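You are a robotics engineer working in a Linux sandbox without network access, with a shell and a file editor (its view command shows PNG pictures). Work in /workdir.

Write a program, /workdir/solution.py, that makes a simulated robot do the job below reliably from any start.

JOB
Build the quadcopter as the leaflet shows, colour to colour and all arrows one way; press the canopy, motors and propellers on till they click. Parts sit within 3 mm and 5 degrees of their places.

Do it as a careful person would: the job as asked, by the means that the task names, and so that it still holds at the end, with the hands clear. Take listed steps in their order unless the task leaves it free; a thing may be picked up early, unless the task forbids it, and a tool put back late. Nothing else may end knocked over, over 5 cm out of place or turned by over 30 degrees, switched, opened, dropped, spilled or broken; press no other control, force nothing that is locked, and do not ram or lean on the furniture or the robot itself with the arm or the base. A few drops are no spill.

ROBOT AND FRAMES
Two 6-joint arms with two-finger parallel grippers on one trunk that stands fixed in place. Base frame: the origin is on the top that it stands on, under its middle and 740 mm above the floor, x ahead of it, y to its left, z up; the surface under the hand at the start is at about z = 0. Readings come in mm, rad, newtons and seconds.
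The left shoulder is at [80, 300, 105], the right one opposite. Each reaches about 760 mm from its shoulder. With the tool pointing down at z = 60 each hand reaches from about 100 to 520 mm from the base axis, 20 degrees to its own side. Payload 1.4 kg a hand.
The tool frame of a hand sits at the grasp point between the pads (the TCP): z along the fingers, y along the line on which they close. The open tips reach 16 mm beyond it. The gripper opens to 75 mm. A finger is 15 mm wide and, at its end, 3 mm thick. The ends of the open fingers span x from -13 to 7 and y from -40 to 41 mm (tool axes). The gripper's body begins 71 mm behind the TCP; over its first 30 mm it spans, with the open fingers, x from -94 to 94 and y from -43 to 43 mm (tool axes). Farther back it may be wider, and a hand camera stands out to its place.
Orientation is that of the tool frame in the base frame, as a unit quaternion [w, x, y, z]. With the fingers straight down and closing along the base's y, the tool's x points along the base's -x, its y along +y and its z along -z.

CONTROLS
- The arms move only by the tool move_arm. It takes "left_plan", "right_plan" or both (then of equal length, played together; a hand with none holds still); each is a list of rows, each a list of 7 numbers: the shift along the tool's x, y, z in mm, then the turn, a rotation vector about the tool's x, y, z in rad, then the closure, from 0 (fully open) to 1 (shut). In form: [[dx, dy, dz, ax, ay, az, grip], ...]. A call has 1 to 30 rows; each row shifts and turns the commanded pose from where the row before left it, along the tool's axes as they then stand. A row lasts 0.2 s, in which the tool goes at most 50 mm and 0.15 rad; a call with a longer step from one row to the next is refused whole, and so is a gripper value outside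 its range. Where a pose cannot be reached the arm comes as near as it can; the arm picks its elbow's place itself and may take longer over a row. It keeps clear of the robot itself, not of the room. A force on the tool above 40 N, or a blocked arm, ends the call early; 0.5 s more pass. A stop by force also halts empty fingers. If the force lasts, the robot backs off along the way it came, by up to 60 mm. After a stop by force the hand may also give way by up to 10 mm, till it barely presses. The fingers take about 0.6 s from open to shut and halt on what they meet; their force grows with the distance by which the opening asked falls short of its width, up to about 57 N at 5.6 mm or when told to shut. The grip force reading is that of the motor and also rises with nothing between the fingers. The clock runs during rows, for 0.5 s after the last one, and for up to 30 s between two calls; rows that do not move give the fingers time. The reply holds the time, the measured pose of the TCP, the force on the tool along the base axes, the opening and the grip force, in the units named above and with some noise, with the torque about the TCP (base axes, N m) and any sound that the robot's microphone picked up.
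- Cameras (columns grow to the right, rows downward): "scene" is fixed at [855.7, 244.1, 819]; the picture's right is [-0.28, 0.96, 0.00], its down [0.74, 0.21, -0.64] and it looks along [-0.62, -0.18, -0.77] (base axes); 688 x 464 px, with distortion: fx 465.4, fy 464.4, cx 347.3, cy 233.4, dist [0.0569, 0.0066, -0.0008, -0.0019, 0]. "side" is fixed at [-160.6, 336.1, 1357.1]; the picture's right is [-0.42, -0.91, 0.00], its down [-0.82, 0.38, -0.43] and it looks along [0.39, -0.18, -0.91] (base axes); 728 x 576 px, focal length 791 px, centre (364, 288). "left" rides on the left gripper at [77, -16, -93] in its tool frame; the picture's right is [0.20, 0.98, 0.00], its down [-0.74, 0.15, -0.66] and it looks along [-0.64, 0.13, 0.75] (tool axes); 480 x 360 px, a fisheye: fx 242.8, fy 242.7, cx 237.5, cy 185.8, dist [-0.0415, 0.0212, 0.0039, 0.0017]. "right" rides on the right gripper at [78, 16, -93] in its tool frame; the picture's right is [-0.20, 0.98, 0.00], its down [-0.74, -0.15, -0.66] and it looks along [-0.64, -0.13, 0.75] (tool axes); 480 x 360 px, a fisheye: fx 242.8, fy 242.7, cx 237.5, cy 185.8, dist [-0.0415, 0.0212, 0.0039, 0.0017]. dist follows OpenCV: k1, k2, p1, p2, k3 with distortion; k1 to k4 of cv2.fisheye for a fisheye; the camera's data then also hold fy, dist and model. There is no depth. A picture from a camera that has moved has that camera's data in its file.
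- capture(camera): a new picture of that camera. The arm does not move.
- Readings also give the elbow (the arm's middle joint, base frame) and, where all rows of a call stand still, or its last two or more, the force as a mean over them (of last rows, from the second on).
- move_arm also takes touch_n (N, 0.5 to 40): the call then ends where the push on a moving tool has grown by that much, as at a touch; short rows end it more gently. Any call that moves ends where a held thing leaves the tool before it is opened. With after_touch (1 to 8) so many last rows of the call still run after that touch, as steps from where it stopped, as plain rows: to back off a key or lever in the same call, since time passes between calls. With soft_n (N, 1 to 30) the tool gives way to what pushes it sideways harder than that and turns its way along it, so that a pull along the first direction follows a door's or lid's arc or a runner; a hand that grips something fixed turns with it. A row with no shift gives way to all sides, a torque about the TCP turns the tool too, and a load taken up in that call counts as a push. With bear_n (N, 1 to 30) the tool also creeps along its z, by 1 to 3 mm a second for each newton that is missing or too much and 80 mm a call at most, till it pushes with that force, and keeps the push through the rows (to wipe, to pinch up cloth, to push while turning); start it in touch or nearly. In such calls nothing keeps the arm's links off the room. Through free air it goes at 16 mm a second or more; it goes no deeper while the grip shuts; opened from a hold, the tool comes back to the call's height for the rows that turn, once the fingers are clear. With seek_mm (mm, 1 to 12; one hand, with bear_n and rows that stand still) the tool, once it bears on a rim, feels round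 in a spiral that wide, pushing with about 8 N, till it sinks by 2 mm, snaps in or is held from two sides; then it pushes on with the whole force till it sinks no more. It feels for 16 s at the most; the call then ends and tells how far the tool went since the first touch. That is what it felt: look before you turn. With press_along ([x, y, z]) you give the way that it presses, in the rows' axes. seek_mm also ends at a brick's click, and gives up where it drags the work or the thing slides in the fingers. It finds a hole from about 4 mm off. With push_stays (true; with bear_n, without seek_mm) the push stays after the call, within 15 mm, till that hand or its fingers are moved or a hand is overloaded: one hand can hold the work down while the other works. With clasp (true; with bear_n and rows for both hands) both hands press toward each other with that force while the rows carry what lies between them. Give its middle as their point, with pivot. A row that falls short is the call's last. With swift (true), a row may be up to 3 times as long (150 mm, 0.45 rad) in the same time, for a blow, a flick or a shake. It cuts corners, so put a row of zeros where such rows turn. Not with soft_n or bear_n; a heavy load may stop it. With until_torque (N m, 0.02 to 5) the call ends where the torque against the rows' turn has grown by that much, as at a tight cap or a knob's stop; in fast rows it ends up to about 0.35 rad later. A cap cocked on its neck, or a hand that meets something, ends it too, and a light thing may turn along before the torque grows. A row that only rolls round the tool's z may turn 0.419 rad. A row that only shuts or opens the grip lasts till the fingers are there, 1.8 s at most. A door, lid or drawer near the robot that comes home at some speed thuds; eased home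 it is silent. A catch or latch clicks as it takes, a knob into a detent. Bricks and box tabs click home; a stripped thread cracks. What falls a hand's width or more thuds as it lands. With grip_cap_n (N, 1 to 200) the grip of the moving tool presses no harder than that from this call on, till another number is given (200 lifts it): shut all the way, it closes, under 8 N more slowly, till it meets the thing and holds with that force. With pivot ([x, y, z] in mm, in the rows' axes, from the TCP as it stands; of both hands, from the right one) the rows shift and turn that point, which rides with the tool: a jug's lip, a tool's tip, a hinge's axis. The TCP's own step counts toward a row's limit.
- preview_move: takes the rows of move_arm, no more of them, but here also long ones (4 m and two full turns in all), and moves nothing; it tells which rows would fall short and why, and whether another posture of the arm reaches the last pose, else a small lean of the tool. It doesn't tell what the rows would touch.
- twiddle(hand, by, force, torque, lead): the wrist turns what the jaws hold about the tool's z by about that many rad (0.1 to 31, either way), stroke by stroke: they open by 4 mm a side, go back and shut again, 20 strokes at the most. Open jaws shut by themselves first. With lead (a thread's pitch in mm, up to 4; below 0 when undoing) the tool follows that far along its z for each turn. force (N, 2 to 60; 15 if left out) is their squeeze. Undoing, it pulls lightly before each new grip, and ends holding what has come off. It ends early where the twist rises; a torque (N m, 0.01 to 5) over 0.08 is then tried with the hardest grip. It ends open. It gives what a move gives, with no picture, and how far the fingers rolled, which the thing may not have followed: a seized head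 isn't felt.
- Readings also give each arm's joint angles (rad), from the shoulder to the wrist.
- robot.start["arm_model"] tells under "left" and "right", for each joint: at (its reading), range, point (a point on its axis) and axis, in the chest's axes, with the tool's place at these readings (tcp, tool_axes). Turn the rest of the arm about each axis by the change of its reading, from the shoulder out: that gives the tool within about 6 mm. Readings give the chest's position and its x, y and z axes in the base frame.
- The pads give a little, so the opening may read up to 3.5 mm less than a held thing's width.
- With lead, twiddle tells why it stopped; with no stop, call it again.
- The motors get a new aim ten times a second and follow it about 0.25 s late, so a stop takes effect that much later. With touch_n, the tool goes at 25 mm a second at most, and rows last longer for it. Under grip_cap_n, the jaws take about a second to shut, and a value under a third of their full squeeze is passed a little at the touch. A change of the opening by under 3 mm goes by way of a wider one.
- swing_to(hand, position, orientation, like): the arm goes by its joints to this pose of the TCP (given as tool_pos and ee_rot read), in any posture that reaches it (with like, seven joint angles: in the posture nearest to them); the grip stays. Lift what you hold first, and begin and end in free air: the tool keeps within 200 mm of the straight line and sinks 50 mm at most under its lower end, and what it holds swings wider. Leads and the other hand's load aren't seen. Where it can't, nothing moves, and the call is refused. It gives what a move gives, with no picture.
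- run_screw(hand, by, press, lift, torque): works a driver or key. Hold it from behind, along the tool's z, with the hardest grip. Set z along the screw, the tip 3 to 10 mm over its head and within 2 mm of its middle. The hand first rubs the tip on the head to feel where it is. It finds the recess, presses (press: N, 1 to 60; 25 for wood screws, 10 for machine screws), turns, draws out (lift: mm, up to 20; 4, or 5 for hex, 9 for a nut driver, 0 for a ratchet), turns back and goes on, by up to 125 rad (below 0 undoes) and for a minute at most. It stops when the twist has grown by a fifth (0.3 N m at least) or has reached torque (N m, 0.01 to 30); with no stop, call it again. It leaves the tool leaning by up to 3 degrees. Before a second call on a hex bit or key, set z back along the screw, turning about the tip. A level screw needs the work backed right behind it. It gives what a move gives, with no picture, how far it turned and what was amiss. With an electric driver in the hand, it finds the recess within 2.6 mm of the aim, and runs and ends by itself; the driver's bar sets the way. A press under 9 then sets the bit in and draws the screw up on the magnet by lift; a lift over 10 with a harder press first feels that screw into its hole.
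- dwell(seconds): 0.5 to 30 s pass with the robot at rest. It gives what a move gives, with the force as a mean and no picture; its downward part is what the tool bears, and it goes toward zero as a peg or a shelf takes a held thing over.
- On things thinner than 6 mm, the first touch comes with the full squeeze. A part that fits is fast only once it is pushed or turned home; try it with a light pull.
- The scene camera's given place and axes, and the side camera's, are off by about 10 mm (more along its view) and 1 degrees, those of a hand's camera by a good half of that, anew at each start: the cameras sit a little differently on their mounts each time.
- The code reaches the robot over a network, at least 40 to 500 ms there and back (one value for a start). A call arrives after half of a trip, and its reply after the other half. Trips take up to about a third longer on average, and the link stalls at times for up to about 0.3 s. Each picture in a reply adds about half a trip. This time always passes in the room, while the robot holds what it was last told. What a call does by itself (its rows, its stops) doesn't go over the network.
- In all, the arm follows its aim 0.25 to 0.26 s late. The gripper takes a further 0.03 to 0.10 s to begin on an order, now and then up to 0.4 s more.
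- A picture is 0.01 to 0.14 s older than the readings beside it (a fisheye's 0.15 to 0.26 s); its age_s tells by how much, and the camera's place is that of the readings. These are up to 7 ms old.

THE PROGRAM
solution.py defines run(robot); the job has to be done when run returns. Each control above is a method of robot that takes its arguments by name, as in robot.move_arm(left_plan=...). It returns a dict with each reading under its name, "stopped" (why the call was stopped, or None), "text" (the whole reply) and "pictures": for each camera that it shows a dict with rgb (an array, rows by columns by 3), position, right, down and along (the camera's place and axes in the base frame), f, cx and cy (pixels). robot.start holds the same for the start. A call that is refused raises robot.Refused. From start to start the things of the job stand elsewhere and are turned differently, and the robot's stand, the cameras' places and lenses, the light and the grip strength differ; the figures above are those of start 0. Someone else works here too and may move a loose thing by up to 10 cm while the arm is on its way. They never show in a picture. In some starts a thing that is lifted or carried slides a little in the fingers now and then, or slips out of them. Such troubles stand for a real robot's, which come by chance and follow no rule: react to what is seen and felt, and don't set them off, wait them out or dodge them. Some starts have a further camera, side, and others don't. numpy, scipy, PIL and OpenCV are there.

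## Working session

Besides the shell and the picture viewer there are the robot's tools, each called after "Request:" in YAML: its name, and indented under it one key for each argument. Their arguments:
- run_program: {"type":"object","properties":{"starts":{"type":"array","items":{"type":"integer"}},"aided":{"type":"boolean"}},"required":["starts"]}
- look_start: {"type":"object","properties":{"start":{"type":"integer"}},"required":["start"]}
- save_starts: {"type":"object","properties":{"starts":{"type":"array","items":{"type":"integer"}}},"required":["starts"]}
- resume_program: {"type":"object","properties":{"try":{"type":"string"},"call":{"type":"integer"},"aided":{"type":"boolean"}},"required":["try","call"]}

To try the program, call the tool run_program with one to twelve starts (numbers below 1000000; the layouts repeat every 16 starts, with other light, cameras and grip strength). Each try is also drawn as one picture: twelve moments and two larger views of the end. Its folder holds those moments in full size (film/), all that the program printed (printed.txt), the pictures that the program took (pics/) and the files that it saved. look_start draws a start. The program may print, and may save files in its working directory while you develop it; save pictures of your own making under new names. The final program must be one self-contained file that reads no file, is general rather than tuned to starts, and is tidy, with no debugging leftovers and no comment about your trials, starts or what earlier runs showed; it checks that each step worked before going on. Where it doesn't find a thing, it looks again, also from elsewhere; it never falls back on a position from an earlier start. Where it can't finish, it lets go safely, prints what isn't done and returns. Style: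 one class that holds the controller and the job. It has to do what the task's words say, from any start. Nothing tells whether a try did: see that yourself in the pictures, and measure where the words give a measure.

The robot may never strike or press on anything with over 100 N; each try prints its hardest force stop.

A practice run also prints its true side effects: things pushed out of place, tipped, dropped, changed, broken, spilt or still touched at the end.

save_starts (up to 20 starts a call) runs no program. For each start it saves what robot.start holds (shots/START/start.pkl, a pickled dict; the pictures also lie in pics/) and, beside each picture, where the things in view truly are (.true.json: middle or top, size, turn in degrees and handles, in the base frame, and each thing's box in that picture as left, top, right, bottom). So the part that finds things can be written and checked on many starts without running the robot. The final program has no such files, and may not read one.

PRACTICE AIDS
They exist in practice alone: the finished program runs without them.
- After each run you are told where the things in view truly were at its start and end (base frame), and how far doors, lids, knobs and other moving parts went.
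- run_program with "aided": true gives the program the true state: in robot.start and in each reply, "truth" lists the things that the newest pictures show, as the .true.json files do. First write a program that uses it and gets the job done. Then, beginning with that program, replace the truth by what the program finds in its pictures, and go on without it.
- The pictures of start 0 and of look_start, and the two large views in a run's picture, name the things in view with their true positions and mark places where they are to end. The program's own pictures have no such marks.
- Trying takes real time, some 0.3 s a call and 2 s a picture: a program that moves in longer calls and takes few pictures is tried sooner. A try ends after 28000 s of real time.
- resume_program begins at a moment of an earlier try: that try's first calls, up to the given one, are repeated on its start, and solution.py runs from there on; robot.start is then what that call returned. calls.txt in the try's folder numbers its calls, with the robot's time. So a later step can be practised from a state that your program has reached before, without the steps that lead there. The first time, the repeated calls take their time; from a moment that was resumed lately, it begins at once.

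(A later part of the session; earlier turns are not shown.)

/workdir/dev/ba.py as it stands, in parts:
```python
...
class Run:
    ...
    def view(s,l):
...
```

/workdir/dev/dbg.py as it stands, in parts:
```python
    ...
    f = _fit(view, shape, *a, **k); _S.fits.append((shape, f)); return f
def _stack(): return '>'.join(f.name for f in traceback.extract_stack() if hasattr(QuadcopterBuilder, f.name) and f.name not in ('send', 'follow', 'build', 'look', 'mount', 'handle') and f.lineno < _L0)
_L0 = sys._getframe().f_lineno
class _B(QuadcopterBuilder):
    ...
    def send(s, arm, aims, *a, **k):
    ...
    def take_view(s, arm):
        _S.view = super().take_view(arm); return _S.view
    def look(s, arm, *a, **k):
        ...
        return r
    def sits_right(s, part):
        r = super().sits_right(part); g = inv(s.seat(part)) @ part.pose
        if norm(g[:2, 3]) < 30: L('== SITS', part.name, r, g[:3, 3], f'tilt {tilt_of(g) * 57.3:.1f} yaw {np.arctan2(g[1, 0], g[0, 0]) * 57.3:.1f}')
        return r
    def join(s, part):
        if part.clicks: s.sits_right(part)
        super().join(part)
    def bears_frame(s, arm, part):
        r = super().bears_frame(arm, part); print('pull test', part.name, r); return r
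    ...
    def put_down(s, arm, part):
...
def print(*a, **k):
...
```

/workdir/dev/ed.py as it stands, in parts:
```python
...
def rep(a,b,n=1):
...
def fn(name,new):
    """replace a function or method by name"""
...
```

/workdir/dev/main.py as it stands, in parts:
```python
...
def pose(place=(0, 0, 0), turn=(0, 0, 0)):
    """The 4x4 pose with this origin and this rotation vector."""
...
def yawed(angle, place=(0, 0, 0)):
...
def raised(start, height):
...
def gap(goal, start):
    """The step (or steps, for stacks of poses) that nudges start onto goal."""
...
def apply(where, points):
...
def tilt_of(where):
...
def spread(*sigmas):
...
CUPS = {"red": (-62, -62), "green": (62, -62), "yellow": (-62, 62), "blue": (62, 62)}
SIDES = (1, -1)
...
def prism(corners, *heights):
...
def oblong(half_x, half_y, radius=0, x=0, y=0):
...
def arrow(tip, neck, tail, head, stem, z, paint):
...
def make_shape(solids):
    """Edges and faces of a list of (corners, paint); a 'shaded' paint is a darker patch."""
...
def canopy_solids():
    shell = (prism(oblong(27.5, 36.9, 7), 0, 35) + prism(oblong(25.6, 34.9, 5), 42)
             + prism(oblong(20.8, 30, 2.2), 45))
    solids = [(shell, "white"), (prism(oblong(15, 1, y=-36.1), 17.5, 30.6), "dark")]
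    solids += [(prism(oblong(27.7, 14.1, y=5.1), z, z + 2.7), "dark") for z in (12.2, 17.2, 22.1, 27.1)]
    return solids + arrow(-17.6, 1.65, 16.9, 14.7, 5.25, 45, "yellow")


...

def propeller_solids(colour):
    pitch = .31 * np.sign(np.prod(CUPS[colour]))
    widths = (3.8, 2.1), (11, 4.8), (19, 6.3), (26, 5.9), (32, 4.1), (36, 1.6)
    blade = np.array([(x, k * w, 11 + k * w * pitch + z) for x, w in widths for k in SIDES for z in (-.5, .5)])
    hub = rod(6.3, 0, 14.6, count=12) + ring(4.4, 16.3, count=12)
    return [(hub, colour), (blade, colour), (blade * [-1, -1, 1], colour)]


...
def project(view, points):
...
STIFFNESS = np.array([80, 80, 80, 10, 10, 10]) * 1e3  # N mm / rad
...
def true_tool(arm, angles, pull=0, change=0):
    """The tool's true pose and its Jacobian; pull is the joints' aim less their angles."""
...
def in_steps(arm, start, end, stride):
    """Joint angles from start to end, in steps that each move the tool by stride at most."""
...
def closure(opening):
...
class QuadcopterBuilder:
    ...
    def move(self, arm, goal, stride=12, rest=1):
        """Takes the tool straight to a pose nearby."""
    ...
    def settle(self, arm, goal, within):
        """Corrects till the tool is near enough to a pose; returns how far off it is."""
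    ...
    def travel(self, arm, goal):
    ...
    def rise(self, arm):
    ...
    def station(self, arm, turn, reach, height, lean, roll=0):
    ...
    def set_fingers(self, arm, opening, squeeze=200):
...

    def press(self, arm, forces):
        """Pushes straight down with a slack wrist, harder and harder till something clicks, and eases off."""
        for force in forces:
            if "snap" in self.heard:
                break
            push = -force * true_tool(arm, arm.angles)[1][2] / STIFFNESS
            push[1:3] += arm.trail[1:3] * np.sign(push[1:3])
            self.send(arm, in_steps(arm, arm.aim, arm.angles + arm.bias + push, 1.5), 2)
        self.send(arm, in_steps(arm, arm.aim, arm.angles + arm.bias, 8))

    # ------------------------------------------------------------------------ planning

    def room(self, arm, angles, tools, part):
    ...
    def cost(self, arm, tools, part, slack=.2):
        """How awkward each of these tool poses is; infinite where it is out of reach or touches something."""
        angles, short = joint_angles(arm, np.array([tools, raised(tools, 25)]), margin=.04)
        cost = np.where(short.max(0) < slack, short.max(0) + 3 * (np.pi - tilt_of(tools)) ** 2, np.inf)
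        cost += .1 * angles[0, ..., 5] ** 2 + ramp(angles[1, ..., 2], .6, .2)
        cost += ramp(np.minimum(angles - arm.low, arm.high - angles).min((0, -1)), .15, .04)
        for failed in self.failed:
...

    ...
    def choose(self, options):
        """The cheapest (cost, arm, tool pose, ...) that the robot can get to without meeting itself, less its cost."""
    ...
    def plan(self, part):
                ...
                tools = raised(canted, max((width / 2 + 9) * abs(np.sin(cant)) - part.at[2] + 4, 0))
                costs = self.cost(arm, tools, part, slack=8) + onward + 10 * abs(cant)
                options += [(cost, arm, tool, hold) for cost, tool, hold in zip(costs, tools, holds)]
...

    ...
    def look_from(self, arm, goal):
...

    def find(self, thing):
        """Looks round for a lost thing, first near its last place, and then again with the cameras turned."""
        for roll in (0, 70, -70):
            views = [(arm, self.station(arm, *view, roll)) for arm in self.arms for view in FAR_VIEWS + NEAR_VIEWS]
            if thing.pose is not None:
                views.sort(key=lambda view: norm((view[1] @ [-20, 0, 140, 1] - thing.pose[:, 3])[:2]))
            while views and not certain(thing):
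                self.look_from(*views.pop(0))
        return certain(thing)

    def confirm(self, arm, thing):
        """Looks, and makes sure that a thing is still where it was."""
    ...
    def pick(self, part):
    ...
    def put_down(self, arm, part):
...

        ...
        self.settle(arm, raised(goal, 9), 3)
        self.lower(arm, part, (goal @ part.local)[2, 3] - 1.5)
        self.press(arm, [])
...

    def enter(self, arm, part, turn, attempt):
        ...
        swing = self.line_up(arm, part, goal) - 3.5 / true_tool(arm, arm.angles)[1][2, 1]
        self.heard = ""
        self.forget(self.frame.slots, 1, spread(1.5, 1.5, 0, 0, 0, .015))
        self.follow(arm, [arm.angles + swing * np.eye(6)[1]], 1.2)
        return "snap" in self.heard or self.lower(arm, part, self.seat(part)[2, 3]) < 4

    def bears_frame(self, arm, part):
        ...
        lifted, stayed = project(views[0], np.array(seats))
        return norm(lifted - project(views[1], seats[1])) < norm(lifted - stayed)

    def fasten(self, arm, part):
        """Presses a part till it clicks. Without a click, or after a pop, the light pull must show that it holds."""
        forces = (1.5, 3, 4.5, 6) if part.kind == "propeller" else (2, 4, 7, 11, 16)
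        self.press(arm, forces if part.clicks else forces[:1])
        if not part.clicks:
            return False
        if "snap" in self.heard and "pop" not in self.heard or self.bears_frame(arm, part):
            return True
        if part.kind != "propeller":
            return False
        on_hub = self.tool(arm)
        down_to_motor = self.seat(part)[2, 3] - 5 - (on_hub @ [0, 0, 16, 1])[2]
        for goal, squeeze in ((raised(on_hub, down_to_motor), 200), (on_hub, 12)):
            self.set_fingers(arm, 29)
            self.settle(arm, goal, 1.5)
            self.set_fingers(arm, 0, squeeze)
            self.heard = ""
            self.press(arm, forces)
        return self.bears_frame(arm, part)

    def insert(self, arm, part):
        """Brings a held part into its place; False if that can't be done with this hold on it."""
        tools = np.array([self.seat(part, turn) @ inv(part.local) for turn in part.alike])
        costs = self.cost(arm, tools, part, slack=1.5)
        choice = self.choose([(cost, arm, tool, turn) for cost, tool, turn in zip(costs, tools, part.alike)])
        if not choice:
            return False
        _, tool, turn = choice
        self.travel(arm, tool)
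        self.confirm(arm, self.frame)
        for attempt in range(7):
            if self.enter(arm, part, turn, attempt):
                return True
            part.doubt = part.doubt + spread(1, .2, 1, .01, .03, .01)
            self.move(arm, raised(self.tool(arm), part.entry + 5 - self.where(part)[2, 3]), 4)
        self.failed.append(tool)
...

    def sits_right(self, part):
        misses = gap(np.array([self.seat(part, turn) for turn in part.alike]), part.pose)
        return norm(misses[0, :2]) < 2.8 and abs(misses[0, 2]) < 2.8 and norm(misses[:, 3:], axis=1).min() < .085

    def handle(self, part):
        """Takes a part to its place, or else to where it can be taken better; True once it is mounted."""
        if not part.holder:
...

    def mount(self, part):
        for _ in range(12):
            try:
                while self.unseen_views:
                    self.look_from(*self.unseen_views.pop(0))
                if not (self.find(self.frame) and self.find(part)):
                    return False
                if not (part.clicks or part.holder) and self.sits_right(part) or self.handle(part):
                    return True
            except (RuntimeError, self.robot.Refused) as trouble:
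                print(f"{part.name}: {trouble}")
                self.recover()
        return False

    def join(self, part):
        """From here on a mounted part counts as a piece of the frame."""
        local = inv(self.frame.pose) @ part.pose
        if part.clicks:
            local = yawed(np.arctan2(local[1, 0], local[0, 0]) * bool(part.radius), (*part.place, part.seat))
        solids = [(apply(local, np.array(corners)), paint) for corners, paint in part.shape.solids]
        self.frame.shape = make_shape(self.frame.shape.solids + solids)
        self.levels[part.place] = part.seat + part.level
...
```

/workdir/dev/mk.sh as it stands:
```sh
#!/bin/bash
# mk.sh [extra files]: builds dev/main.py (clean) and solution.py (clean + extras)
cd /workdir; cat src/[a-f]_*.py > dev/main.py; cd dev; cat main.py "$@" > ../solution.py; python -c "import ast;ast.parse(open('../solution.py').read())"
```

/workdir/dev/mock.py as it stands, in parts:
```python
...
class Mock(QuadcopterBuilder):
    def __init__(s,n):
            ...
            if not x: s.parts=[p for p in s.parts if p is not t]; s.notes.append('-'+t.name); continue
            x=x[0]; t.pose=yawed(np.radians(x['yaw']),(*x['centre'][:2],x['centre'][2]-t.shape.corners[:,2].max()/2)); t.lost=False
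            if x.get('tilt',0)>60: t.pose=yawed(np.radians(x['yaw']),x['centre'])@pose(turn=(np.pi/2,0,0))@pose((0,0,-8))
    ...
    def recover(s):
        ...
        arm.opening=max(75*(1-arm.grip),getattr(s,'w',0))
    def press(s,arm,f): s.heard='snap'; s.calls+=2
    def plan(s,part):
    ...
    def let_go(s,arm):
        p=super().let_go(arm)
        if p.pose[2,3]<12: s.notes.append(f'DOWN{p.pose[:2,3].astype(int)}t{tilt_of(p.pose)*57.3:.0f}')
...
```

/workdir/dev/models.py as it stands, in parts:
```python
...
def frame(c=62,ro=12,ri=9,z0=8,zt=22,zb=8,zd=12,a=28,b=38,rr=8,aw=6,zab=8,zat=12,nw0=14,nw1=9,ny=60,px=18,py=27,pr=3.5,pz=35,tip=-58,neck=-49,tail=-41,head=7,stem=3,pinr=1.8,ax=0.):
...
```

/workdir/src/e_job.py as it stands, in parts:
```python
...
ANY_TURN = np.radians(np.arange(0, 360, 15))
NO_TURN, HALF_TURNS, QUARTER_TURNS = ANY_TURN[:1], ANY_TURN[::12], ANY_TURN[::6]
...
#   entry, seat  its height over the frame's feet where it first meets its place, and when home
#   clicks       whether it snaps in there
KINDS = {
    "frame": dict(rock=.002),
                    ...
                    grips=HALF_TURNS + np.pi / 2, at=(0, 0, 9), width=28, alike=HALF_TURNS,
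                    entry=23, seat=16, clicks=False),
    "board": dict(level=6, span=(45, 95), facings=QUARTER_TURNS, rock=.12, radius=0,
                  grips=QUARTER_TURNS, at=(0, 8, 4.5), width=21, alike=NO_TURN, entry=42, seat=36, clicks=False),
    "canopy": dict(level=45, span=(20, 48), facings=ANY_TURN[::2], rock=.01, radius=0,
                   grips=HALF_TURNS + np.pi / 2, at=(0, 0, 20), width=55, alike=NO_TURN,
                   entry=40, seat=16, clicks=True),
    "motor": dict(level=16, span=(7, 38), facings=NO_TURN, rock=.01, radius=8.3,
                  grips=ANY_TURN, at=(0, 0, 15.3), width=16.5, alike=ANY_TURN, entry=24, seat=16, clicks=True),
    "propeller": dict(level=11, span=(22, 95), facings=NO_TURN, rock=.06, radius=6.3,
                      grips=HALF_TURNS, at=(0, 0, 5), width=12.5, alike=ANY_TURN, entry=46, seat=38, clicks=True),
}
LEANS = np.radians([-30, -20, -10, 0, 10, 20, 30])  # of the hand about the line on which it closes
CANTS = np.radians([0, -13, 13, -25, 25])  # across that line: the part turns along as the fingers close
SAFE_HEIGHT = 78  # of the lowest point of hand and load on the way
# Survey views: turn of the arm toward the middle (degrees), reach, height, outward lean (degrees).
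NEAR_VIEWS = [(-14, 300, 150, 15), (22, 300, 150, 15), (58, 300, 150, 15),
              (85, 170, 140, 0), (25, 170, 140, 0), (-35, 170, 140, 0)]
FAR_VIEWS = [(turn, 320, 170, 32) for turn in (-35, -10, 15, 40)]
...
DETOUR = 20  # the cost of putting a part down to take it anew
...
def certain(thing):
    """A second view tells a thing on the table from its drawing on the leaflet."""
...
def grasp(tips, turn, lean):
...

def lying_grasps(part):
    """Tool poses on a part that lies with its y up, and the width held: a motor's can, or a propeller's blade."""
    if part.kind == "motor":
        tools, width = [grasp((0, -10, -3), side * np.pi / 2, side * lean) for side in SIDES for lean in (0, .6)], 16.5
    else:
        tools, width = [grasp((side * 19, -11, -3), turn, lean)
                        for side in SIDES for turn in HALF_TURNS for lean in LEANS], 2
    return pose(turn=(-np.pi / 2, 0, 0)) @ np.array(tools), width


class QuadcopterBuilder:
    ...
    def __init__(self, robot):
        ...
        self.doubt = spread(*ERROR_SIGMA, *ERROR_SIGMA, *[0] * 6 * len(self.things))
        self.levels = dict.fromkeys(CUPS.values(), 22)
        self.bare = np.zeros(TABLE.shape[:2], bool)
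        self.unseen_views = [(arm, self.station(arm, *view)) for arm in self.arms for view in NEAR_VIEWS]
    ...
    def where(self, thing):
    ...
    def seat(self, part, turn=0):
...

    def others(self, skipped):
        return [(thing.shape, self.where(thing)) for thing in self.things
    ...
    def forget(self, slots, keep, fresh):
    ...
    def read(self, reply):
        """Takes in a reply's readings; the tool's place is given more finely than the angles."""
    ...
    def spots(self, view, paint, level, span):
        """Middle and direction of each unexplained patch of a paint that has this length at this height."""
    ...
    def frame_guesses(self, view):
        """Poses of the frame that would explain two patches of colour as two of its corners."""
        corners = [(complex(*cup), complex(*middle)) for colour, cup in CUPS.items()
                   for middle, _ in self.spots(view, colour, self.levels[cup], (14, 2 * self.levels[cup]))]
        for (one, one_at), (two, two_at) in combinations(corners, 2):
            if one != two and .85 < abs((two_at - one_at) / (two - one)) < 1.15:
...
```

View /workdir/v/a.png

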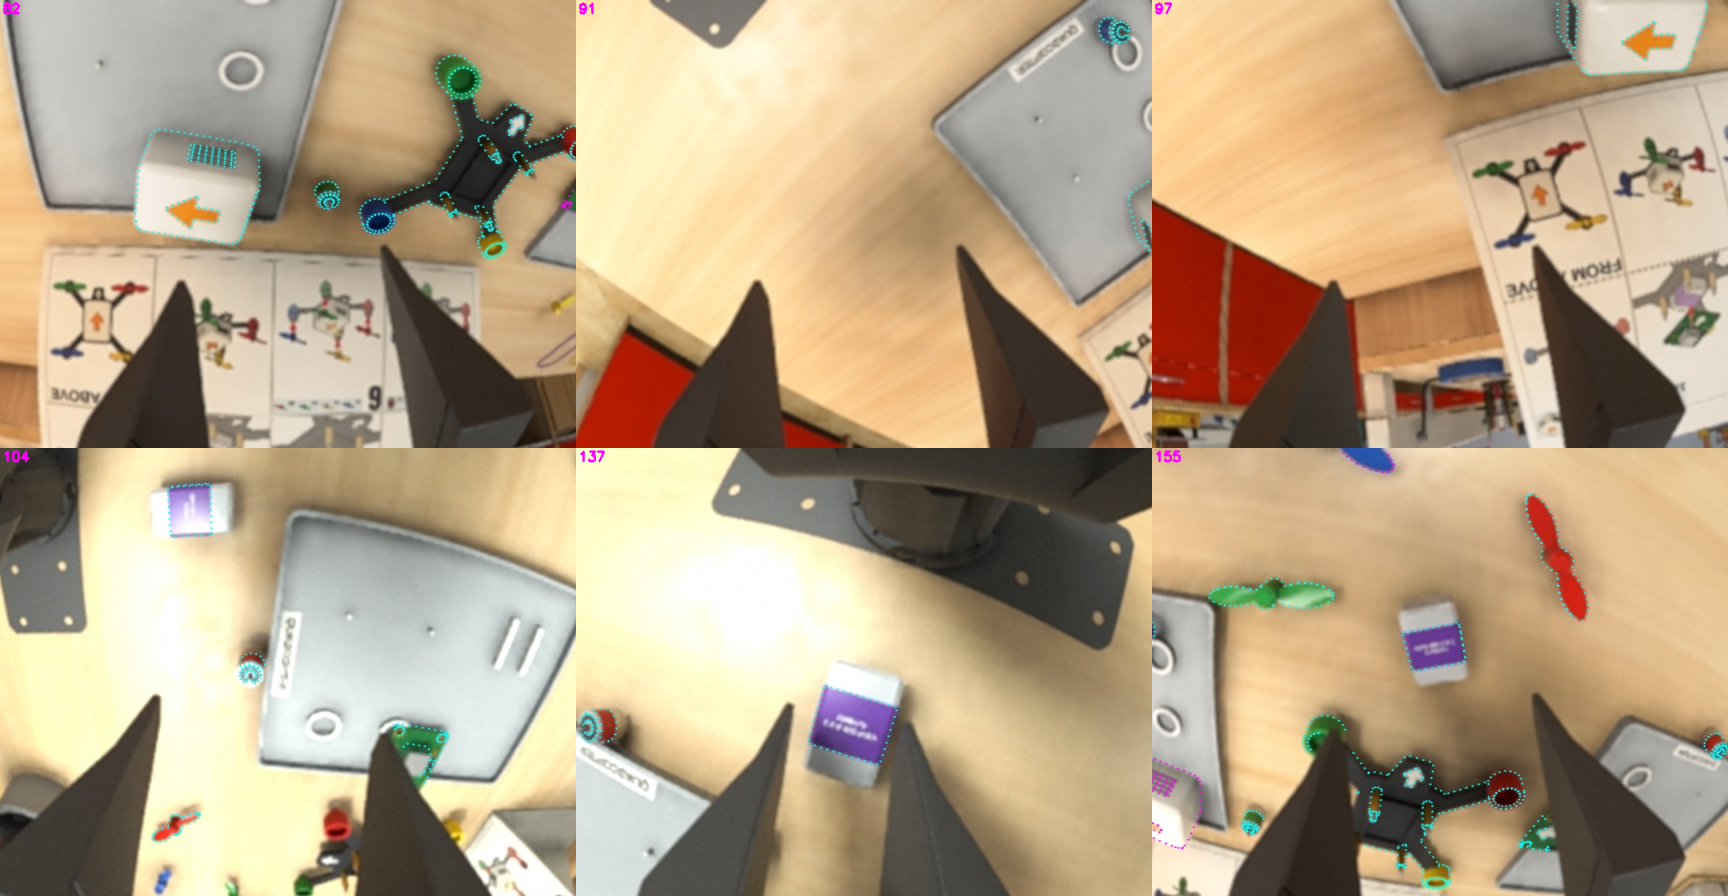

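```bash
cd /workdir/dev; export OMP_NUM_THREADS=1; python - <<'EOF'
from ed import *
rep('''    solids = [(shell, "white"), (prism(oblong(15, 1, y=-36.1), 17.5, 30.6), "dark")]
    solids += [(prism(oblong(27.7, 14.1, y=5.1), z, z + 2.7), "dark") for z in (12.2, 17.2, 22.1, 27.1)]
    return solids + arrow(''','''    window, vents = prism(oblong(15, 1, y=-36.1), 17.5, 30.6), prism(oblong(27.7, 14.1, y=5.1), 12.2, 29.8)
    return [(shell, "white"), (window, "dark"), (vents, "dark")] + arrow(''')
rep('''#   clicks       whether it snaps in there
''','''#   presses      for a part that clicks: heights of the finger tips for pressing it, each with the width
#                held (0: shut fingers on its top); a propeller's second one is on the motor under it
''')
rep("entry=23, seat=16, clicks=False","entry=23, seat=16, presses=[]")
rep("entry=42, seat=36, clicks=False","entry=42, seat=36, presses=[]")
rep("entry=40, seat=16, clicks=True","entry=40, seat=16, presses=[(45, 0)]")
rep("alike=ANY_TURN, entry=24, seat=16, clicks=True","alike=ANY_TURN,\n                  entry=24, seat=16, presses=[(15.3, 16.5)]")
rep("alike=ANY_TURN, entry=46, seat=38, clicks=True","alike=ANY_TURN,\n                      entry=46, seat=38, presses=[(16.3, 0), (-7, 16.5)]")
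rep('''        self.levels = dict.fromkeys(CUPS.values(), 22)
''','''        self.topmost = {}  # for each place on the frame, the last part mounted there
''')
rep('''        corners = [(complex(*cup), complex(*middle)) for colour, cup in CUPS.items()
                   for middle, _ in self.spots(view, colour, self.levels[cup], (14, 2 * self.levels[cup]))]
''','''        levels = dict.fromkeys(CUPS.values(), 22) | {place: top.seat + top.level for place, top in self.topmost.items()}
        corners = [(complex(*cup), complex(*middle)) for colour, cup in CUPS.items()
                   for middle, _ in self.spots(view, colour, levels[cup], (14, 2 * levels[cup]))]
''')
rep('''    def others(self, skipped):''','''    def mounting(self, part):
        """A placed part's pose on the frame; one that clicks goes exactly into its seat."""
        local = part.local if self.topmost.get(part.place) is part else inv(self.frame.pose) @ part.pose
        turn = np.arctan2(local[1, 0], local[0, 0]) if part.radius else 0
        return yawed(turn, (*part.place, part.seat)) if part.presses else local

    def clicked(self):
        """Whether the present part has snapped in, and all that has popped loose meanwhile has done so again."""
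        return self.heard.count("snap") > self.heard.count("pop")

    def others(self, skipped):''')
fn('lower','''
    def lower(self, arm, depth):
        """Lowers the hand slowly by depth, or till it stands on something; returns what is left to go."""
        level = self.tool(arm)[2, 3] - depth
        for _ in range(8):
            step = depth if depth < 11 else 8
            self.move(arm, raised(self.tool(arm), -step), 1)
            before, depth = depth, self.tool(arm)[2, 3] - level
            if step == before or before - depth < step / 2:
                break
        return depth
''')
rep("self.lower(arm, part, (goal @ part.local)[2, 3] - 1.5)","self.lower(arm, self.tool(arm)[2, 3] - goal[2, 3] + 1.5)")
fn('press','''
    def press(self, arm, forces):
        """Pushes straight down with a slack wrist, harder and harder till there is a sound, and eases off."""
        heard = self.heard
        for force in forces:
            if self.clicked() or self.heard != heard:
                break
            push = -force * true_tool(arm, arm.angles)[1][2] / STIFFNESS
            push[1:3] += arm.trail[1:3] * np.sign(push[1:3])
            self.send(arm, in_steps(arm, arm.aim, arm.angles + arm.bias + push, 1.5), 2)
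        self.send(arm, in_steps(arm, arm.aim, arm.angles + arm.bias, 8))
''')
rep("short.max(0) + 3 * (np.pi","4 * short.max(0) + 3 * (np.pi")
rep("onward + 10 * abs(cant)","onward + DETOUR * abs(cant) / CANTS[2]")
rep("CANTS = np.radians([0, -13, 13, -25, 25])","CANTS = np.radians([0, -12, 12, -24, 24])")
fn('find','''
    def find(self, thing):
        """Looks round till a thing's place is certain, first near its last place, also with the cameras turned."""
        views = [(arm, self.station(arm, *view, roll))
                 for roll in (0, 70, -70) for arm in self.arms for view in FAR_VIEWS + NEAR_VIEWS]
        while views and not certain(thing):
            if thing.pose is not None:
                views.sort(key=lambda view: norm((view[1] @ [0, 0, 140, 1] - thing.pose[:, 3])[:2]))
            self.look_from(*views.pop(0))
        return certain(thing)
''')
rep('''        self.heard = ""
        self.forget(self.frame.slots, 1,''','''        self.forget(self.frame.slots, 1,''')
rep('''        return "snap" in self.heard or self.lower(arm, part, self.seat(part)[2, 3]) < 4
''','''        depth = self.where(part)[2, 3] - self.seat(part)[2, 3] - 2.3 * (part.kind == "propeller")
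        return self.clicked() or self.lower(arm, depth) < 3.3
''')
fn('fasten','''
    def fasten(self, arm, part):
        """Presses a held part home. If it should click and doesn't, the light pull tells whether it is fast."""
        if not part.presses or part.kind == "propeller":
            self.press(arm, [] if part.presses else FORCES[:1])
            return
        self.press(arm, FORCES)
        if not self.clicked():
            self.heard += "snap" * self.bears_frame(arm, part)
            self.press(arm, FORCES)

    def press_home(self, part, height, width):
        """Presses on a part that is in its place: with shut fingers on its top, or with a grip of this width."""
        holds = np.array([grasp((0, 0, height), turn, lean) for turn in (part.grips if width else ANY_TURN)
                          for lean in LEANS])
        tools = self.frame.pose @ self.mounting(part) @ holds
        choice = self.choose([(cost + .3 * (arm is not self.working), arm, tool, hold) for arm in self.arms
                              for cost, tool, hold in zip(self.cost(arm, tools, part), tools, holds)])
        if not choice:
            return
        arm, tool, hold = choice
        arm.grip = closure(width + 12 if width else 0)
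        self.travel(arm, tool)
        self.confirm(arm, self.frame)
        self.settle(arm, raised(self.frame.pose @ self.mounting(part) @ hold, 28 if width else 8), 2)
        self.confirm(arm, self.frame)
        self.settle(arm, raised(self.frame.pose @ self.mounting(part) @ hold, 0 if width else 4), 1.5)
        if width:
            self.set_fingers(arm, 0)
        else:
            self.lower(arm, (self.tool(arm) - self.frame.pose @ self.mounting(part) @ hold)[2, 3])
        self.press(arm, FORCES)
        self.forget(self.frame.slots, 1, spread(1, 1, 0, 0, 0, .01))
        self.draw_off(arm)
''')
rep('''        return norm(lifted - project(views[1], seats[1])) < norm(lifted - stayed)''','''        return bool(norm(lifted - project(views[1], seats[1])) < norm(lifted - stayed))''')
fn('let_go','''
    def draw_off(self, arm):
        if arm.opening > 1:
            self.set_fingers(arm, arm.opening + 12)
        self.move(arm, self.tool(arm) @ pose((0, 0, -25)), 6)
        self.rise(arm)

    def let_go(self, arm):
        part = arm.load
        part.pose, part.holder, arm.load = self.where(part), None, None
        self.forget(part.slots, 0, spread(2, 2, 1.5, .03, .03, .05))
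        self.draw_off(arm)
''')
fn('sits_right','''
    def sits_right(self, part):
        """Whether a part is seen in its place; one that is still to be pressed stands a little proud and loose."""
        misses = gap(np.array([self.seat(part, turn) for turn in part.alike]), part.pose) / (2 if part.presses else 1)
        return norm(misses[0, :2]) < 2.8 and abs(misses[0, 2]) < 2.8 and norm(misses[:, 3:], axis=1).min() < .085
''')
fn('handle','''
    def carry(self, part):
        """Takes a part to its place, or else to where it can be taken better."""
        if not part.holder:
            self.pick(part)
        arm = part.holder
        if self.insert(arm, part):
            self.fasten(arm, part)
            self.let_go(arm)
            part.lost = part.name not in self.look(arm)
        else:
            self.put_down(arm, part)

    def secure(self, part):
        """Presses a placed part till it clicks; after a pop also the parts round it, till the loose one is fast."""
        suspects = sorted((self.topmost | {part.place: part}).values(),
                          key=lambda other: norm(np.subtract(other.place, part.place)))
        for suspect, press in [(suspect, press) for suspect in suspects for press in suspect.presses]:
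            self.press_home(suspect, *press)
            if self.clicked() or "pop" not in self.heard:
                break
        return self.clicked()
''')
fn('mount','''
    def mount(self, part):
        self.heard, self.failed = "", []
        for _ in range(12):
            try:
                while self.unseen_views:
                    self.look_from(*self.unseen_views.pop(0))
                if self.clicked() and part.holder:
                    self.let_go(part.holder)
                if self.clicked():
                    return True
                if not (self.find(self.frame) and self.find(part)):
                    return False
                if not part.holder and self.sits_right(part) and (not part.presses or self.secure(part)):
                    return True
                self.carry(part)
            except (RuntimeError, self.robot.Refused) as trouble:
                print(f"{part.name}: {trouble}")
                self.recover()
        return False
''')
fn('join','''
    def join(self, part):
        """From here on a mounted part counts as a piece of the frame, and local is its pose on that."""
        part.local, self.topmost[part.place] = self.mounting(part), part
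        solids = [(apply(part.local, np.array(corners)), paint) for corners, paint in part.shape.solids]
        self.frame.shape = make_shape(self.frame.shape.solids + solids)
''')
rep("SAFE_HEIGHT = 78","FORCES = (2, 3.5, 5, 7, 10)  # of a press, in newtons\nSAFE_HEIGHT = 78")
EOF
sed -i "s/'mount', 'handle'/'mount', 'carry'/; s/if part.clicks: s.sits/if part.presses: s.sits/" dbg.py
python - <<'EOF'
s=open('/workdir/dev/dbg.py').read()
s=s.replace("        super().join(part)\n","        if s.heard not in ('', 'snap'): print('heard', part.name, s.heard)\n        super().join(part)\n")
s=s.replace("_S.view = super().take_view(arm); return _S.view","_S.view = super().take_view(arm); _S.log[-1][1].update(pull=arm.aim - arm.bias - arm.angles, cam=_S.view.camera); return _S.view")
open('/workdir/dev/dbg.py','w').write(s)
s=open('/workdir/dev/mock.py').read()
s=s.replace("def press(s,arm,f): s.heard='snap'; s.calls+=2","def press(s,arm,f): s.heard='snap'*(len(f)>1); s.calls+=2")
s=s.replace("/2)); t.lost=False","/2)); t.lost=False; t.eyes=[[0,0,0],[99,0,0]]")
s=s.replace("p=super().let_go(arm)","p=arm.load; super().let_go(arm); s.w=0")
open('/workdir/dev/mock.py','w').write(s)
EOF
./mk.sh dbg.py; (python mock.py 0 1 2 3 4 5 6 7 > /tmp/m1 2>&1 &  python mock.py 8 9 10 11 12 13 14 15 > /tmp/m2 2>&1; wait); cut -c1-330 /tmp/m1 /tmp/m2
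```

```text
0 6s 310 bbo:l10 rmo:l10 gmo:r30 ymo:l10 rpr:l10 gpr:l10 ypr:l10 bpr:r20 [The quadcopter is built.] {'mast': (26, 't')}
1 5s 311 bba:l10 cca:r10 ypr:l20 [The quadcopter is built.] {'mast': (26, 't')}
2 6s 330 bba:l10 bbo:l10 DOWN[150  99]t0 cca:l10 rmo:l10 ymo:l10 ypr:l20 bpr:r20 [The quadcopter is built.] {'mast': (26, 't')}
3 5s 308 cca:l20 bmo:l10 [The quadcopter is built.] {'mast': (21, 'bmom'), 'leaf': (-7, 't')}
4 6s 311 bba:l20 bbo:l10 cca:r10 rpr:r10 [The quadcopter is built.] {'mast': (26, 't')}
5 5s 310 bmo:l20 bpr:l10 [The quadcopter is built.] {'mast': (26, 't'), 'leaf': (59, 'bprm')}
6 5s 305 bbo:l10 cca:l10 ymo:l10 rpr:l20 ypr:l10 bpr:l10 [The quadcopter is built.] {'mast': (26, 't'), 'leaf': (12, 'rprm')}
7 5s 310 bba:l20 cca:r10 bmo:l10 rpr:l20 [The quadcopter is built.] {'mast': (26, 't'), 'leaf': (40, 't')}
8 6s 314 bbo:r10 cca:r10 gmo:r10 bmo:r10 ypr:l10 [The quadcopter is built.] {'mast': (26, 't')}
9 5s 308 bbo:l10 cca:l10 gmo:l10 gpr:r20 ypr:l20 bpr:r20 [The quadcopter is built.] {'mast': (26, 't')}
10 6s 315 bbo:l10 cca:r10 rpr:l10 gpr:r20 ypr:l10 bpr:r10 [The quadcopter is built.] {'mast': (25, 't'), 'leaf': (56, 'bbom')}
11 14s 371 bbo:l10 cca:l10 gmo:r10 rpr:l90 DOWN[345   0]t90 rpr:l90 DOWN[345   0]t90 rpr:l90 DOWN[345   0]t90 rpr:l90 DOWN[345   0]t90 rpr:l90 DOWN[345   0]t90 rpr:l90 DOWN[345   0]t90 rpr:l90 DOWN[345   0]t90 rpr:l90 DOWN[345   0]t90 rpr:l90 DOWN[345   0]t90 rpr:l90 DOWN[345   0]t90 rpr:l90 DOWN[345   0]t90 rpr:l90 DOWN[345   0
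12 5s 315 bbo:l10 cca:r10 rmo:l10 gmo:r20 bmo:r20 rpr:l10 gpr:l10 bpr:r10 [The quadcopter is built.] {'mast': (25, 't')}
13 6s 333 bba:l30 DOWN[224  45]t0 bbo:l10 ymo:l10 ypr:l20 [The quadcopter is built.] {'mast': (26, 't'), 'leaf': (13, 'yprm')}
14 5s 312 bba:l10 bbo:r10 ymo:l20 bmo:r10 rpr:l10 ypr:l20 [The quadcopter is built.] {'mast': (26, 't')}
15 6s 325 bba:r10 bbo:r10 DOWN[225  19]t0 rmo:l30 ymo:r20 gpr:r10 ypr:l30 [The quadcopter is built.] {'mast': (26, 't')}
```

```bash
cd /workdir/dev; export OMP_NUM_THREADS=1; python - <<'EOF'
from ed import *
rep('''def propeller_solids(colour):
    pitch = .31 * np.sign(np.prod(CUPS[colour]))
''','''def blade_pitch(cup):
    return .31 * np.sign(np.prod(cup))


def propeller_solids(colour):
    pitch = blade_pitch(CUPS[colour])
''')
fn('lying_grasps','''
def lying_grasps(part):
    """Tool poses on a part that lies with its y up, and the width held: a motor's can, or a propeller's blade."""
    y_up = pose(turn=(-np.pi / 2, 0, 0))
    if part.kind == "motor":
        return y_up @ [grasp((0, -10, -3), side * np.pi / 2, side * lean) for side in SIDES for lean in (0, .6)], 16.5
    blades = [pose((side * 19, 0, 11), (side * blade_pitch(part.place), 0, 0)) @ y_up for side in SIDES]
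    return np.array([blade @ grasp((0, 0, -3), turn, lean) for blade in blades for turn in HALF_TURNS for lean in LEANS]), 2
''')
rep("(not part.presses or self.secure(part)):","(\n                        not part.presses or self.secure(part) or self.secure(part)):")
EOF
./mk.sh dbg.py; python mock.py 11 | cut -c1-400
cat > e8.py <<'EOF'
class _B2(_B):
    def build(s):
        s.parts.sort(key=lambda p: p.name != 'red propeller')
        while s.unseen_views: s.look_from(*s.unseen_views.pop(0))
        p = s.parts[0]
        for _ in range(3):
            try:
                s.find(p)
                if tilt_of(p.pose) < .5: break
                s.pick(p); s.put_down(p.holder, p)
            except RuntimeError as e: print(e); s.recover()
        s.parts.insert(7, s.parts.pop(0))
        super().build()
_B = _B2
EOF
```

```text
11 5s 308 bbo:l10 cca:l10 gmo:r10 rpr:l72 ypr:l10 bpr:r10 [The quadcopter is built.] {'mast': (13, 'gmot')}
```

```bash
cd /workdir/dev; export OMP_NUM_THREADS=1; python - <<'EOF'
from ed import *
rep('''        choice = self.choose([(cost, arm, tool, turn) for cost, tool, turn in zip(costs, tools, part.alike)])
''','''        from_above = tilt_of(part.local) > 2.4
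        choice = from_above and self.choose([(cost, arm, *more) for cost, *more in zip(costs, tools, part.alike)])
''')
EOF
./mk.sh dbg.py; python mock.py 11 | cut -c1-400
```

```text
11 6s 327 bbo:l10 cca:l10 gmo:r10 rpr:l72 DOWN[345   0]t20 ypr:l10 bpr:r10 [The quadcopter is built.] {'mast': (13, 'gmot')}
```

Request:
run_program:
  starts: [27,16,19,22,31,26]
  aided: true

```text
start 27: the program ran to its end; ended at 1061 s after 609 calls; force stops 0; side effects: none; picture: runs/021_start27/film.png
truly, at the start (base frame, mm): quadcopter frame middle [222.0, 92.0, 22.0], turned 88.0 degrees; flight battery middle [73.0, 92.0, 9.0], turned -146.0 degrees; flight board middle [386.0, 434.0, 17.0], turned 160.0 degrees; canopy middle [364.0, 62.0, 22.0], turned 40.0 degrees; red motor middle [166.0, 245.0, 19.0], turned -132.0 degrees; green motor middle [80.0, 36.0, 15.0], turned 85.0 degrees; yellow motor middle [266.0, 386.0, 19.0], turned -40.0 degrees; blue motor middle [257.0, -48.0, 15.0], turned 163.0 degrees; red propeller middle [141.0, 375.0, 7.0], turned 97.0 degrees; green propeller middle [185.0, -173.0, 12.0], turned 172.0 degrees; yellow propeller middle [372.0, 340.0, 12.0], turned 20.0 degrees; blue propeller middle [369.0, -141.0, 12.0], turned 153.0 degrees; first quadcopter tray middle [269.0, 318.0, 6.0], turned -96.0 degrees; second quadcopter tray middle [280.0, -155.0, 6.0], turned -90.0 degrees; purple plug middle [486.0, 501.0, 7.0], turned 90.0 degrees; purple plug middle [486.0, 559.0, 7.0], turned 90.0 degrees
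truly, at the end (base frame, mm): quadcopter frame middle [222.0, 93.0, 22.0], turned 88.0 degrees; flight battery middle [222.0, 94.0, 25.0], turned -92.0 degrees; flight board middle [222.0, 93.0, 43.0], turned 87.0 degrees; canopy middle [222.0, 93.0, 38.0], turned 88.0 degrees; red motor middle [282.0, 29.0, 31.0], turned 120.0 degrees; green motor middle [287.0, 153.0, 31.0], turned 56.0 degrees; yellow motor middle [158.0, 34.0, 31.0], turned -133.0 degrees; blue motor middle [163.0, 158.0, 31.0], turned -167.0 degrees; red propeller middle [282.0, 29.0, 47.0], turned -167.0 degrees; green propeller middle [287.0, 153.0, 47.0], turned -31.0 degrees; yellow propeller middle [158.0, 34.0, 47.0], turned -92.0 degrees; blue propeller middle [163.0, 158.0, 47.0], turned -107.0 degrees; first quadcopter tray middle [269.0, 318.0, 6.0], turned -96.0 degrees; second quadcopter tray middle [280.0, -155.0, 6.0], turned -90.0 degrees; purple plug middle [486.0, 501.0, 7.0], turned 90.0 degrees; purple plug middle [486.0, 559.0, 7.0], turned 90.0 degrees
152 green motor: the left arm fell short
177 attempt 1 green motor
242 red propeller: the left arm fell short
254 red propeller: the left arm fell short
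262 red propeller: the left arm fell short
267 red propeller: stopped in row 10 (left hand): the arm was blocked (arm near the robot's body); the commanded pose is now the measu
285 put down red propeller
312 red propeller: the fingers did not get down to the red propeller
394 put down red propeller
478 heard red propeller thudsnap
587 blue propeller: the left arm fell short
609 The quadcopter is built.

start 16: the program ran to its end; ended at 688 s after 378 calls; force stops 0; side effects: none; picture: runs/021_start16/film.png
truly, at the start (base frame, mm): quadcopter frame middle [394.0, 91.0, 22.0], turned 166.0 degrees; flight battery middle [252.0, 66.0, 9.0], turned 91.0 degrees; flight board middle [492.0, 355.0, 7.0], turned 68.0 degrees; canopy middle [141.0, -16.0, 22.0], turned -13.0 degrees; red motor middle [466.0, 214.0, 15.0], turned 61.0 degrees; green motor middle [416.0, -127.0, 19.0], turned -4.0 degrees; yellow motor middle [432.0, 422.0, 15.0], turned 72.0 degrees; blue motor middle [276.0, -209.0, 19.0], turned 109.0 degrees; red propeller middle [237.0, 132.0, 8.0], turned 30.0 degrees; green propeller middle [164.0, -171.0, 8.0], turned 48.0 degrees; yellow propeller middle [150.0, 191.0, 8.0], turned 172.0 degrees; blue propeller middle [420.0, -207.0, 12.0], turned -36.0 degrees; first quadcopter tray middle [282.0, 316.0, 6.0], turned -99.0 degrees; second quadcopter tray middle [339.0, -146.0, 6.0], turned -91.0 degrees; purple plug middle [536.0, 501.0, 7.0], turned 90.0 degrees; purple plug middle [536.0, 559.0, 7.0], turned 90.0 degrees
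truly, at the end (base frame, mm): quadcopter frame middle [394.0, 91.0, 22.0], turned 166.0 degrees; flight battery middle [393.0, 91.0, 25.0], turned -14.0 degrees; flight board middle [394.0, 91.0, 43.0], turned 166.0 degrees; canopy middle [394.0, 91.0, 38.0], turned 166.0 degrees; red motor middle [469.0, 137.0, 31.0], turned 39.0 degrees; green motor middle [348.0, 166.0, 31.0], turned 25.0 degrees; yellow motor middle [439.0, 16.0, 31.0], turned -76.0 degrees; blue motor middle [318.0, 46.0, 31.0], turned 71.0 degrees; red propeller middle [469.0, 137.0, 47.0], turned 1.0 degrees; green propeller middle [348.0, 166.0, 47.0], turned 152.0 degrees; yellow propeller middle [439.0, 16.0, 47.0], turned 31.0 degrees; blue propeller middle [318.0, 46.0, 47.0], turned 46.0 degrees; first quadcopter tray middle [282.0, 316.0, 6.0], turned -99.0 degrees; second quadcopter tray middle [339.0, -146.0, 6.0], turned -91.0 degrees; purple plug middle [536.0, 501.0, 7.0], turned 90.0 degrees; purple plug middle [536.0, 559.0, 7.0], turned 90.0 degrees
197 attempt 1 yellow motor
378 The quadcopter is built.

start 19: the program ran to its end; ended at 726 s after 403 calls; force stops 0; side effects: none; picture: runs/021_start19/film.png
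truly, at the start (base frame, mm): quadcopter frame middle [313.0, 42.0, 22.0], turned -85.0 degrees; flight battery middle [164.0, 175.0, 9.0], turned 77.0 degrees; flight board middle [377.0, 314.0, 18.0], turned -180.0 degrees; canopy middle [325.0, -130.0, 26.0], turned 175.0 degrees; red motor middle [289.0, 163.0, 15.0], turned 100.0 degrees; green motor middle [176.0, 117.0, 15.0], turned 135.0 degrees; yellow motor middle [186.0, -8.0, 15.0], turned 69.0 degrees; blue motor middle [14.0, -169.0, 15.0], turned -175.0 degrees; red propeller middle [117.0, 67.0, 8.0], turned 153.0 degrees; green propeller middle [243.0, -293.0, 8.0], turned -21.0 degrees; yellow propeller middle [221.0, 399.0, 9.0], turned 66.0 degrees; blue propeller middle [180.0, -75.0, 12.0], turned -172.0 degrees; first quadcopter tray middle [280.0, 295.0, 6.0], turned -90.0 degrees; quadcopter leaflet middle [538.0, 137.0, 133.0], turned -85.0 degrees; second quadcopter tray middle [280.0, -155.0, 6.0], turned -90.0 degrees; purple plug middle [486.0, 501.0, 7.0], turned 90.0 degrees
truly, at the end (base frame, mm): quadcopter frame middle [309.0, 43.0, 22.0], turned -84.0 degrees; flight battery middle [309.0, 43.0, 25.0], turned 95.0 degrees; flight board middle [309.0, 43.0, 43.0], turned -84.0 degrees; canopy middle [309.0, 43.0, 38.0], turned -84.0 degrees; red motor middle [241.0, 99.0, 31.0], turned 75.0 degrees; green motor middle [253.0, -25.0, 31.0], turned 144.0 degrees; yellow motor middle [365.0, 111.0, 31.0], turned 79.0 degrees; blue motor middle [14.0, -169.0, 15.0], turned -175.0 degrees; red propeller middle [117.0, 67.0, 8.0], turned 153.0 degrees; green propeller middle [243.0, -293.0, 8.0], turned -21.0 degrees; yellow propeller middle [221.0, 399.0, 9.0], turned 66.0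 degrees; blue propeller middle [180.0, -75.0, 12.0], turned -172.0 degrees; first quadcopter tray middle [280.0, 295.0, 6.0], turned -90.0 degrees; second quadcopter tray middle [280.0, -155.0, 6.0], turned -90.0 degrees; purple plug middle [486.0, 501.0, 7.0], turned 90.0 degrees; purple plug middle [486.0, 559.0, 7.0], turned 90.0 degrees
403 Not mounted: blue motor, red propeller, green propeller, yellow propeller, blue propeller

start 22: the program ran to its end; ended at 749 s after 453 calls; force stops 0; side effects: none; picture: runs/021_start22/film.png
truly, at the start (base frame, mm): quadcopter frame middle [398.0, 134.0, 22.0], turned 177.0 degrees; flight battery middle [362.0, 260.0, 9.0], turned 158.0 degrees; flight board middle [368.0, 484.0, 17.0], turned 117.0 degrees; canopy middle [390.0, -55.0, 26.0], turned -90.0 degrees; red motor middle [271.0, 109.0, 15.0], turned 138.0 degrees; green motor middle [375.0, 20.0, 19.0], turned 35.0 degrees; yellow motor middle [207.0, 382.0, 15.0], turned -167.0 degrees; blue motor middle [197.0, 126.0, 15.0], turned 128.0 degrees; red propeller middle [471.0, 444.0, 8.0], turned -40.0 degrees; green propeller middle [137.0, -101.0, 8.0], turned 157.0 degrees; yellow propeller middle [84.0, 428.0, 8.0], turned 123.0 degrees; blue propeller middle [452.0, 10.0, 9.0], turned 8.0 degrees; first quadcopter tray middle [330.0, 395.0, 6.0], turned -90.0 degrees; quadcopter leaflet middle [636.0, 235.0, 133.0], turned -85.0 degrees; second quadcopter tray middle [330.0, -55.0, 6.0], turned -90.0 degrees; purple plug middle [536.0, 601.0, 7.0], turned 90.0 degrees
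truly, at the end (base frame, mm): quadcopter frame middle [396.0, 133.0, 22.0], turned 177.0 degrees; flight battery middle [396.0, 134.0, 25.0], turned -3.0 degrees; flight board middle [396.0, 133.0, 43.0], turned 177.0 degrees; canopy middle [396.0, 133.0, 38.0], turned 177.0 degrees; red motor middle [461.0, 192.0, 31.0], turned 103.0 degrees; green motor middle [337.0, 199.0, 31.0], turned 82.0 degrees; yellow motor middle [454.0, 68.0, 31.0], turned 69.0 degrees; blue motor middle [331.0, 75.0, 31.0], turned 147.0 degrees; red propeller middle [461.0, 192.0, 47.0], turned -3.0 degrees; green propeller middle [337.0, 199.0, 47.0], turned 177.0 degrees; yellow propeller middle [84.0, 428.0, 8.0], turned 123.0 degrees; blue propeller middle [452.0, 10.0, 9.0], turned 8.0 degrees; first quadcopter tray middle [330.0, 395.0, 6.0], turned -90.0 degrees; purple plug middle [536.0, 601.0, 7.0], turned 90.0 degrees; second quadcopter tray middle [330.0, -55.0, 6.0], turned -90.0 degrees; purple plug middle [536.0, 659.0, 7.0], turned 90.0 degrees
146 attempt 1 red motor
333 yellow propeller: the left arm fell short
347 yellow propeller: the left arm fell short
357 yellow propeller: the left arm fell short
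367 yellow propeller: the left arm fell short
377 yellow propeller: the left arm fell short
387 yellow propeller: the left arm fell short
397 yellow propeller: the left arm fell short
407 yellow propeller: the left arm fell short
417 yellow propeller: the left arm fell short
427 yellow propeller: the left arm fell short
437 yellow propeller: the left arm fell short
449 yellow propeller: the left arm fell short
453 Not mounted: yellow propeller, blue propeller

start 31: the program ran to its end; ended at 1132 s after 558 calls; force stops 0; side effects: none; picture: runs/021_start31/film.png
truly, at the start (base frame, mm): quadcopter frame middle [354.0, -97.0, 22.0], turned 105.0 degrees; flight battery middle [248.0, 155.0, 13.0], turned 155.0 degrees; flight board middle [355.0, 84.0, 17.0], turned -102.0 degrees; canopy middle [285.0, -265.0, 26.0], turned -112.0 degrees; red motor middle [438.0, 122.0, 15.0], turned -30.0 degrees; green motor middle [206.0, -285.0, 19.0], turned -87.0 degrees; yellow motor middle [181.0, 220.0, 19.0], turned -24.0 degrees; blue motor middle [483.0, -344.0, 15.0], turned 88.0 degrees; red propeller middle [84.0, 112.0, 8.0], turned 162.0 degrees; green propeller middle [133.0, -50.0, 8.0], turned 137.0 degrees; yellow propeller middle [523.0, 191.0, 8.0], turned -180.0 degrees; blue propeller middle [108.0, -152.0, 8.0], turned 29.0 degrees; purple plug middle [486.0, 351.0, 7.0], turned 90.0 degrees; second quadcopter tray middle [280.0, -305.0, 6.0], turned -90.0 degrees; purple plug middle [486.0, 409.0, 7.0], turned 90.0 degrees; yellow plug middle [488.0, 467.0, 7.0], turned 90.0 degrees
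truly, at the end (base frame, mm): quadcopter frame middle [351.0, -101.0, 22.0], turned 105.0 degrees; flight battery middle [352.0, -101.0, 25.0], turned 105.0 degrees; flight board middle [351.0, -101.0, 43.0], turned 105.0 degrees; canopy middle [351.0, -101.0, 38.0], turned 105.0 degrees; red motor middle [427.0, -145.0, 31.0], turned -46.0 degrees; green motor middle [395.0, -25.0, 31.0], turned 69.0 degrees; yellow motor middle [307.0, -177.0, 31.0], turned -74.0 degrees; blue motor middle [275.0, -57.0, 31.0], turned 55.0 degrees; red propeller middle [427.0, -145.0, 47.0], turned 75.0 degrees; green propeller middle [395.0, -25.0, 47.0], turned 59.0 degrees; yellow propeller middle [307.0, -177.0, 47.0], turned 121.0 degrees; blue propeller middle [275.0, -57.0, 47.0], turned 44.0 degrees; second quadcopter tray middle [280.0, -305.0, 6.0], turned -90.0 degrees; wiring chart middle [228.0, 678.0, 133.0], turned 88.0 degrees; purple plug middle [486.0, 409.0, 7.0], turned 90.0 degrees; yellow plug middle [488.0, 467.0, 7.0], turned 90.0 degrees
97 put down canopy
192 attempt 1 green motor
204 attempt 2 green motor
216 attempt 3 green motor
229 attempt 4 green motor
276 attempt 1 yellow motor
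289 attempt 2 yellow motor
301 attempt 3 yellow motor
314 attempt 4 yellow motor
326 attempt 5 yellow motor
350 blue motor: the blue motor is not where it was last seen
483 attempt 1 yellow propeller
524 heard yellow propeller snap, popsnap
558 The quadcopter is built.

start 26: the program ran to its end; ended at 894 s after 452 calls; force stops 0; side effects: none; picture: runs/021_start26/film.png
truly, at the start (base frame, mm): quadcopter frame middle [235.0, -24.0, 22.0], turned 91.0 degrees; flight battery middle [457.0, 305.0, 9.0], turned 5.0 degrees; flight board middle [424.0, -2.0, 7.0], turned -15.0 degrees; canopy middle [390.0, -255.0, 26.0], turned -90.0 degrees; red motor middle [144.0, 148.0, 15.0], turned 103.0 degrees; green motor middle [268.0, -231.0, 19.0], turned 31.0 degrees; yellow motor middle [256.0, 341.0, 15.0], turned -113.0 degrees; blue motor middle [398.0, -149.0, 15.0], turned 133.0 degrees; red propeller middle [292.0, 270.0, 12.0], turned 107.0 degrees; green propeller middle [402.0, -85.0, 8.0], turned -143.0 degrees; yellow propeller middle [357.0, 278.0, 12.0], turned -1.0 degrees; blue propeller middle [374.0, -334.0, 12.0], turned 28.0 degrees; second quadcopter tray middle [330.0, -255.0, 6.0], turned -90.0 degrees; first quadcopter tray middle [330.0, 195.0, 6.0], turned -90.0 degrees; purple plug middle [536.0, 401.0, 7.0], turned 90.0 degrees; purple plug middle [536.0, 459.0, 7.0], turned 90.0 degrees
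truly, at the end (base frame, mm): quadcopter frame middle [221.0, -51.0, 22.0], turned 86.0 degrees; flight battery middle [221.0, -51.0, 25.0], turned 85.0 degrees; flight board middle [221.0, -51.0, 43.0], turned 85.0 degrees; canopy middle [221.0, -51.0, 38.0], turned 84.0 degrees; red motor middle [278.0, -117.0, 31.0], turned 123.0 degrees; green motor middle [288.0, 6.0, 31.0], turned 72.0 degrees; yellow motor middle [155.0, -108.0, 31.0], turned 157.0 degrees; blue motor middle [164.0, 16.0, 31.0], turned 126.0 degrees; red propeller middle [278.0, -117.0, 47.0], turned 117.0 degrees; green propeller middle [288.0, 6.0, 47.0], turned -139.0 degrees; yellow propeller middle [155.0, -108.0, 47.0], turned -97.0 degrees; blue propeller middle [164.0, 16.0, 47.0], turned 70.0 degrees; second quadcopter tray middle [330.0, -255.0, 6.0], turned -90.0 degrees; wiring chart middle [291.0, 722.0, 133.0], turned 91.0 degrees; first quadcopter tray middle [306.0, 121.0, 6.0], turned -103.0 degrees; purple plug middle [536.0, 401.0, 7.0], turned 90.0 degrees
58 attempt 1 battery
137 pull test canopy False
260 attempt 1 blue motor
375 yellow propeller: the frame is not where it was last seen
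452 The quadcopter is built.
```

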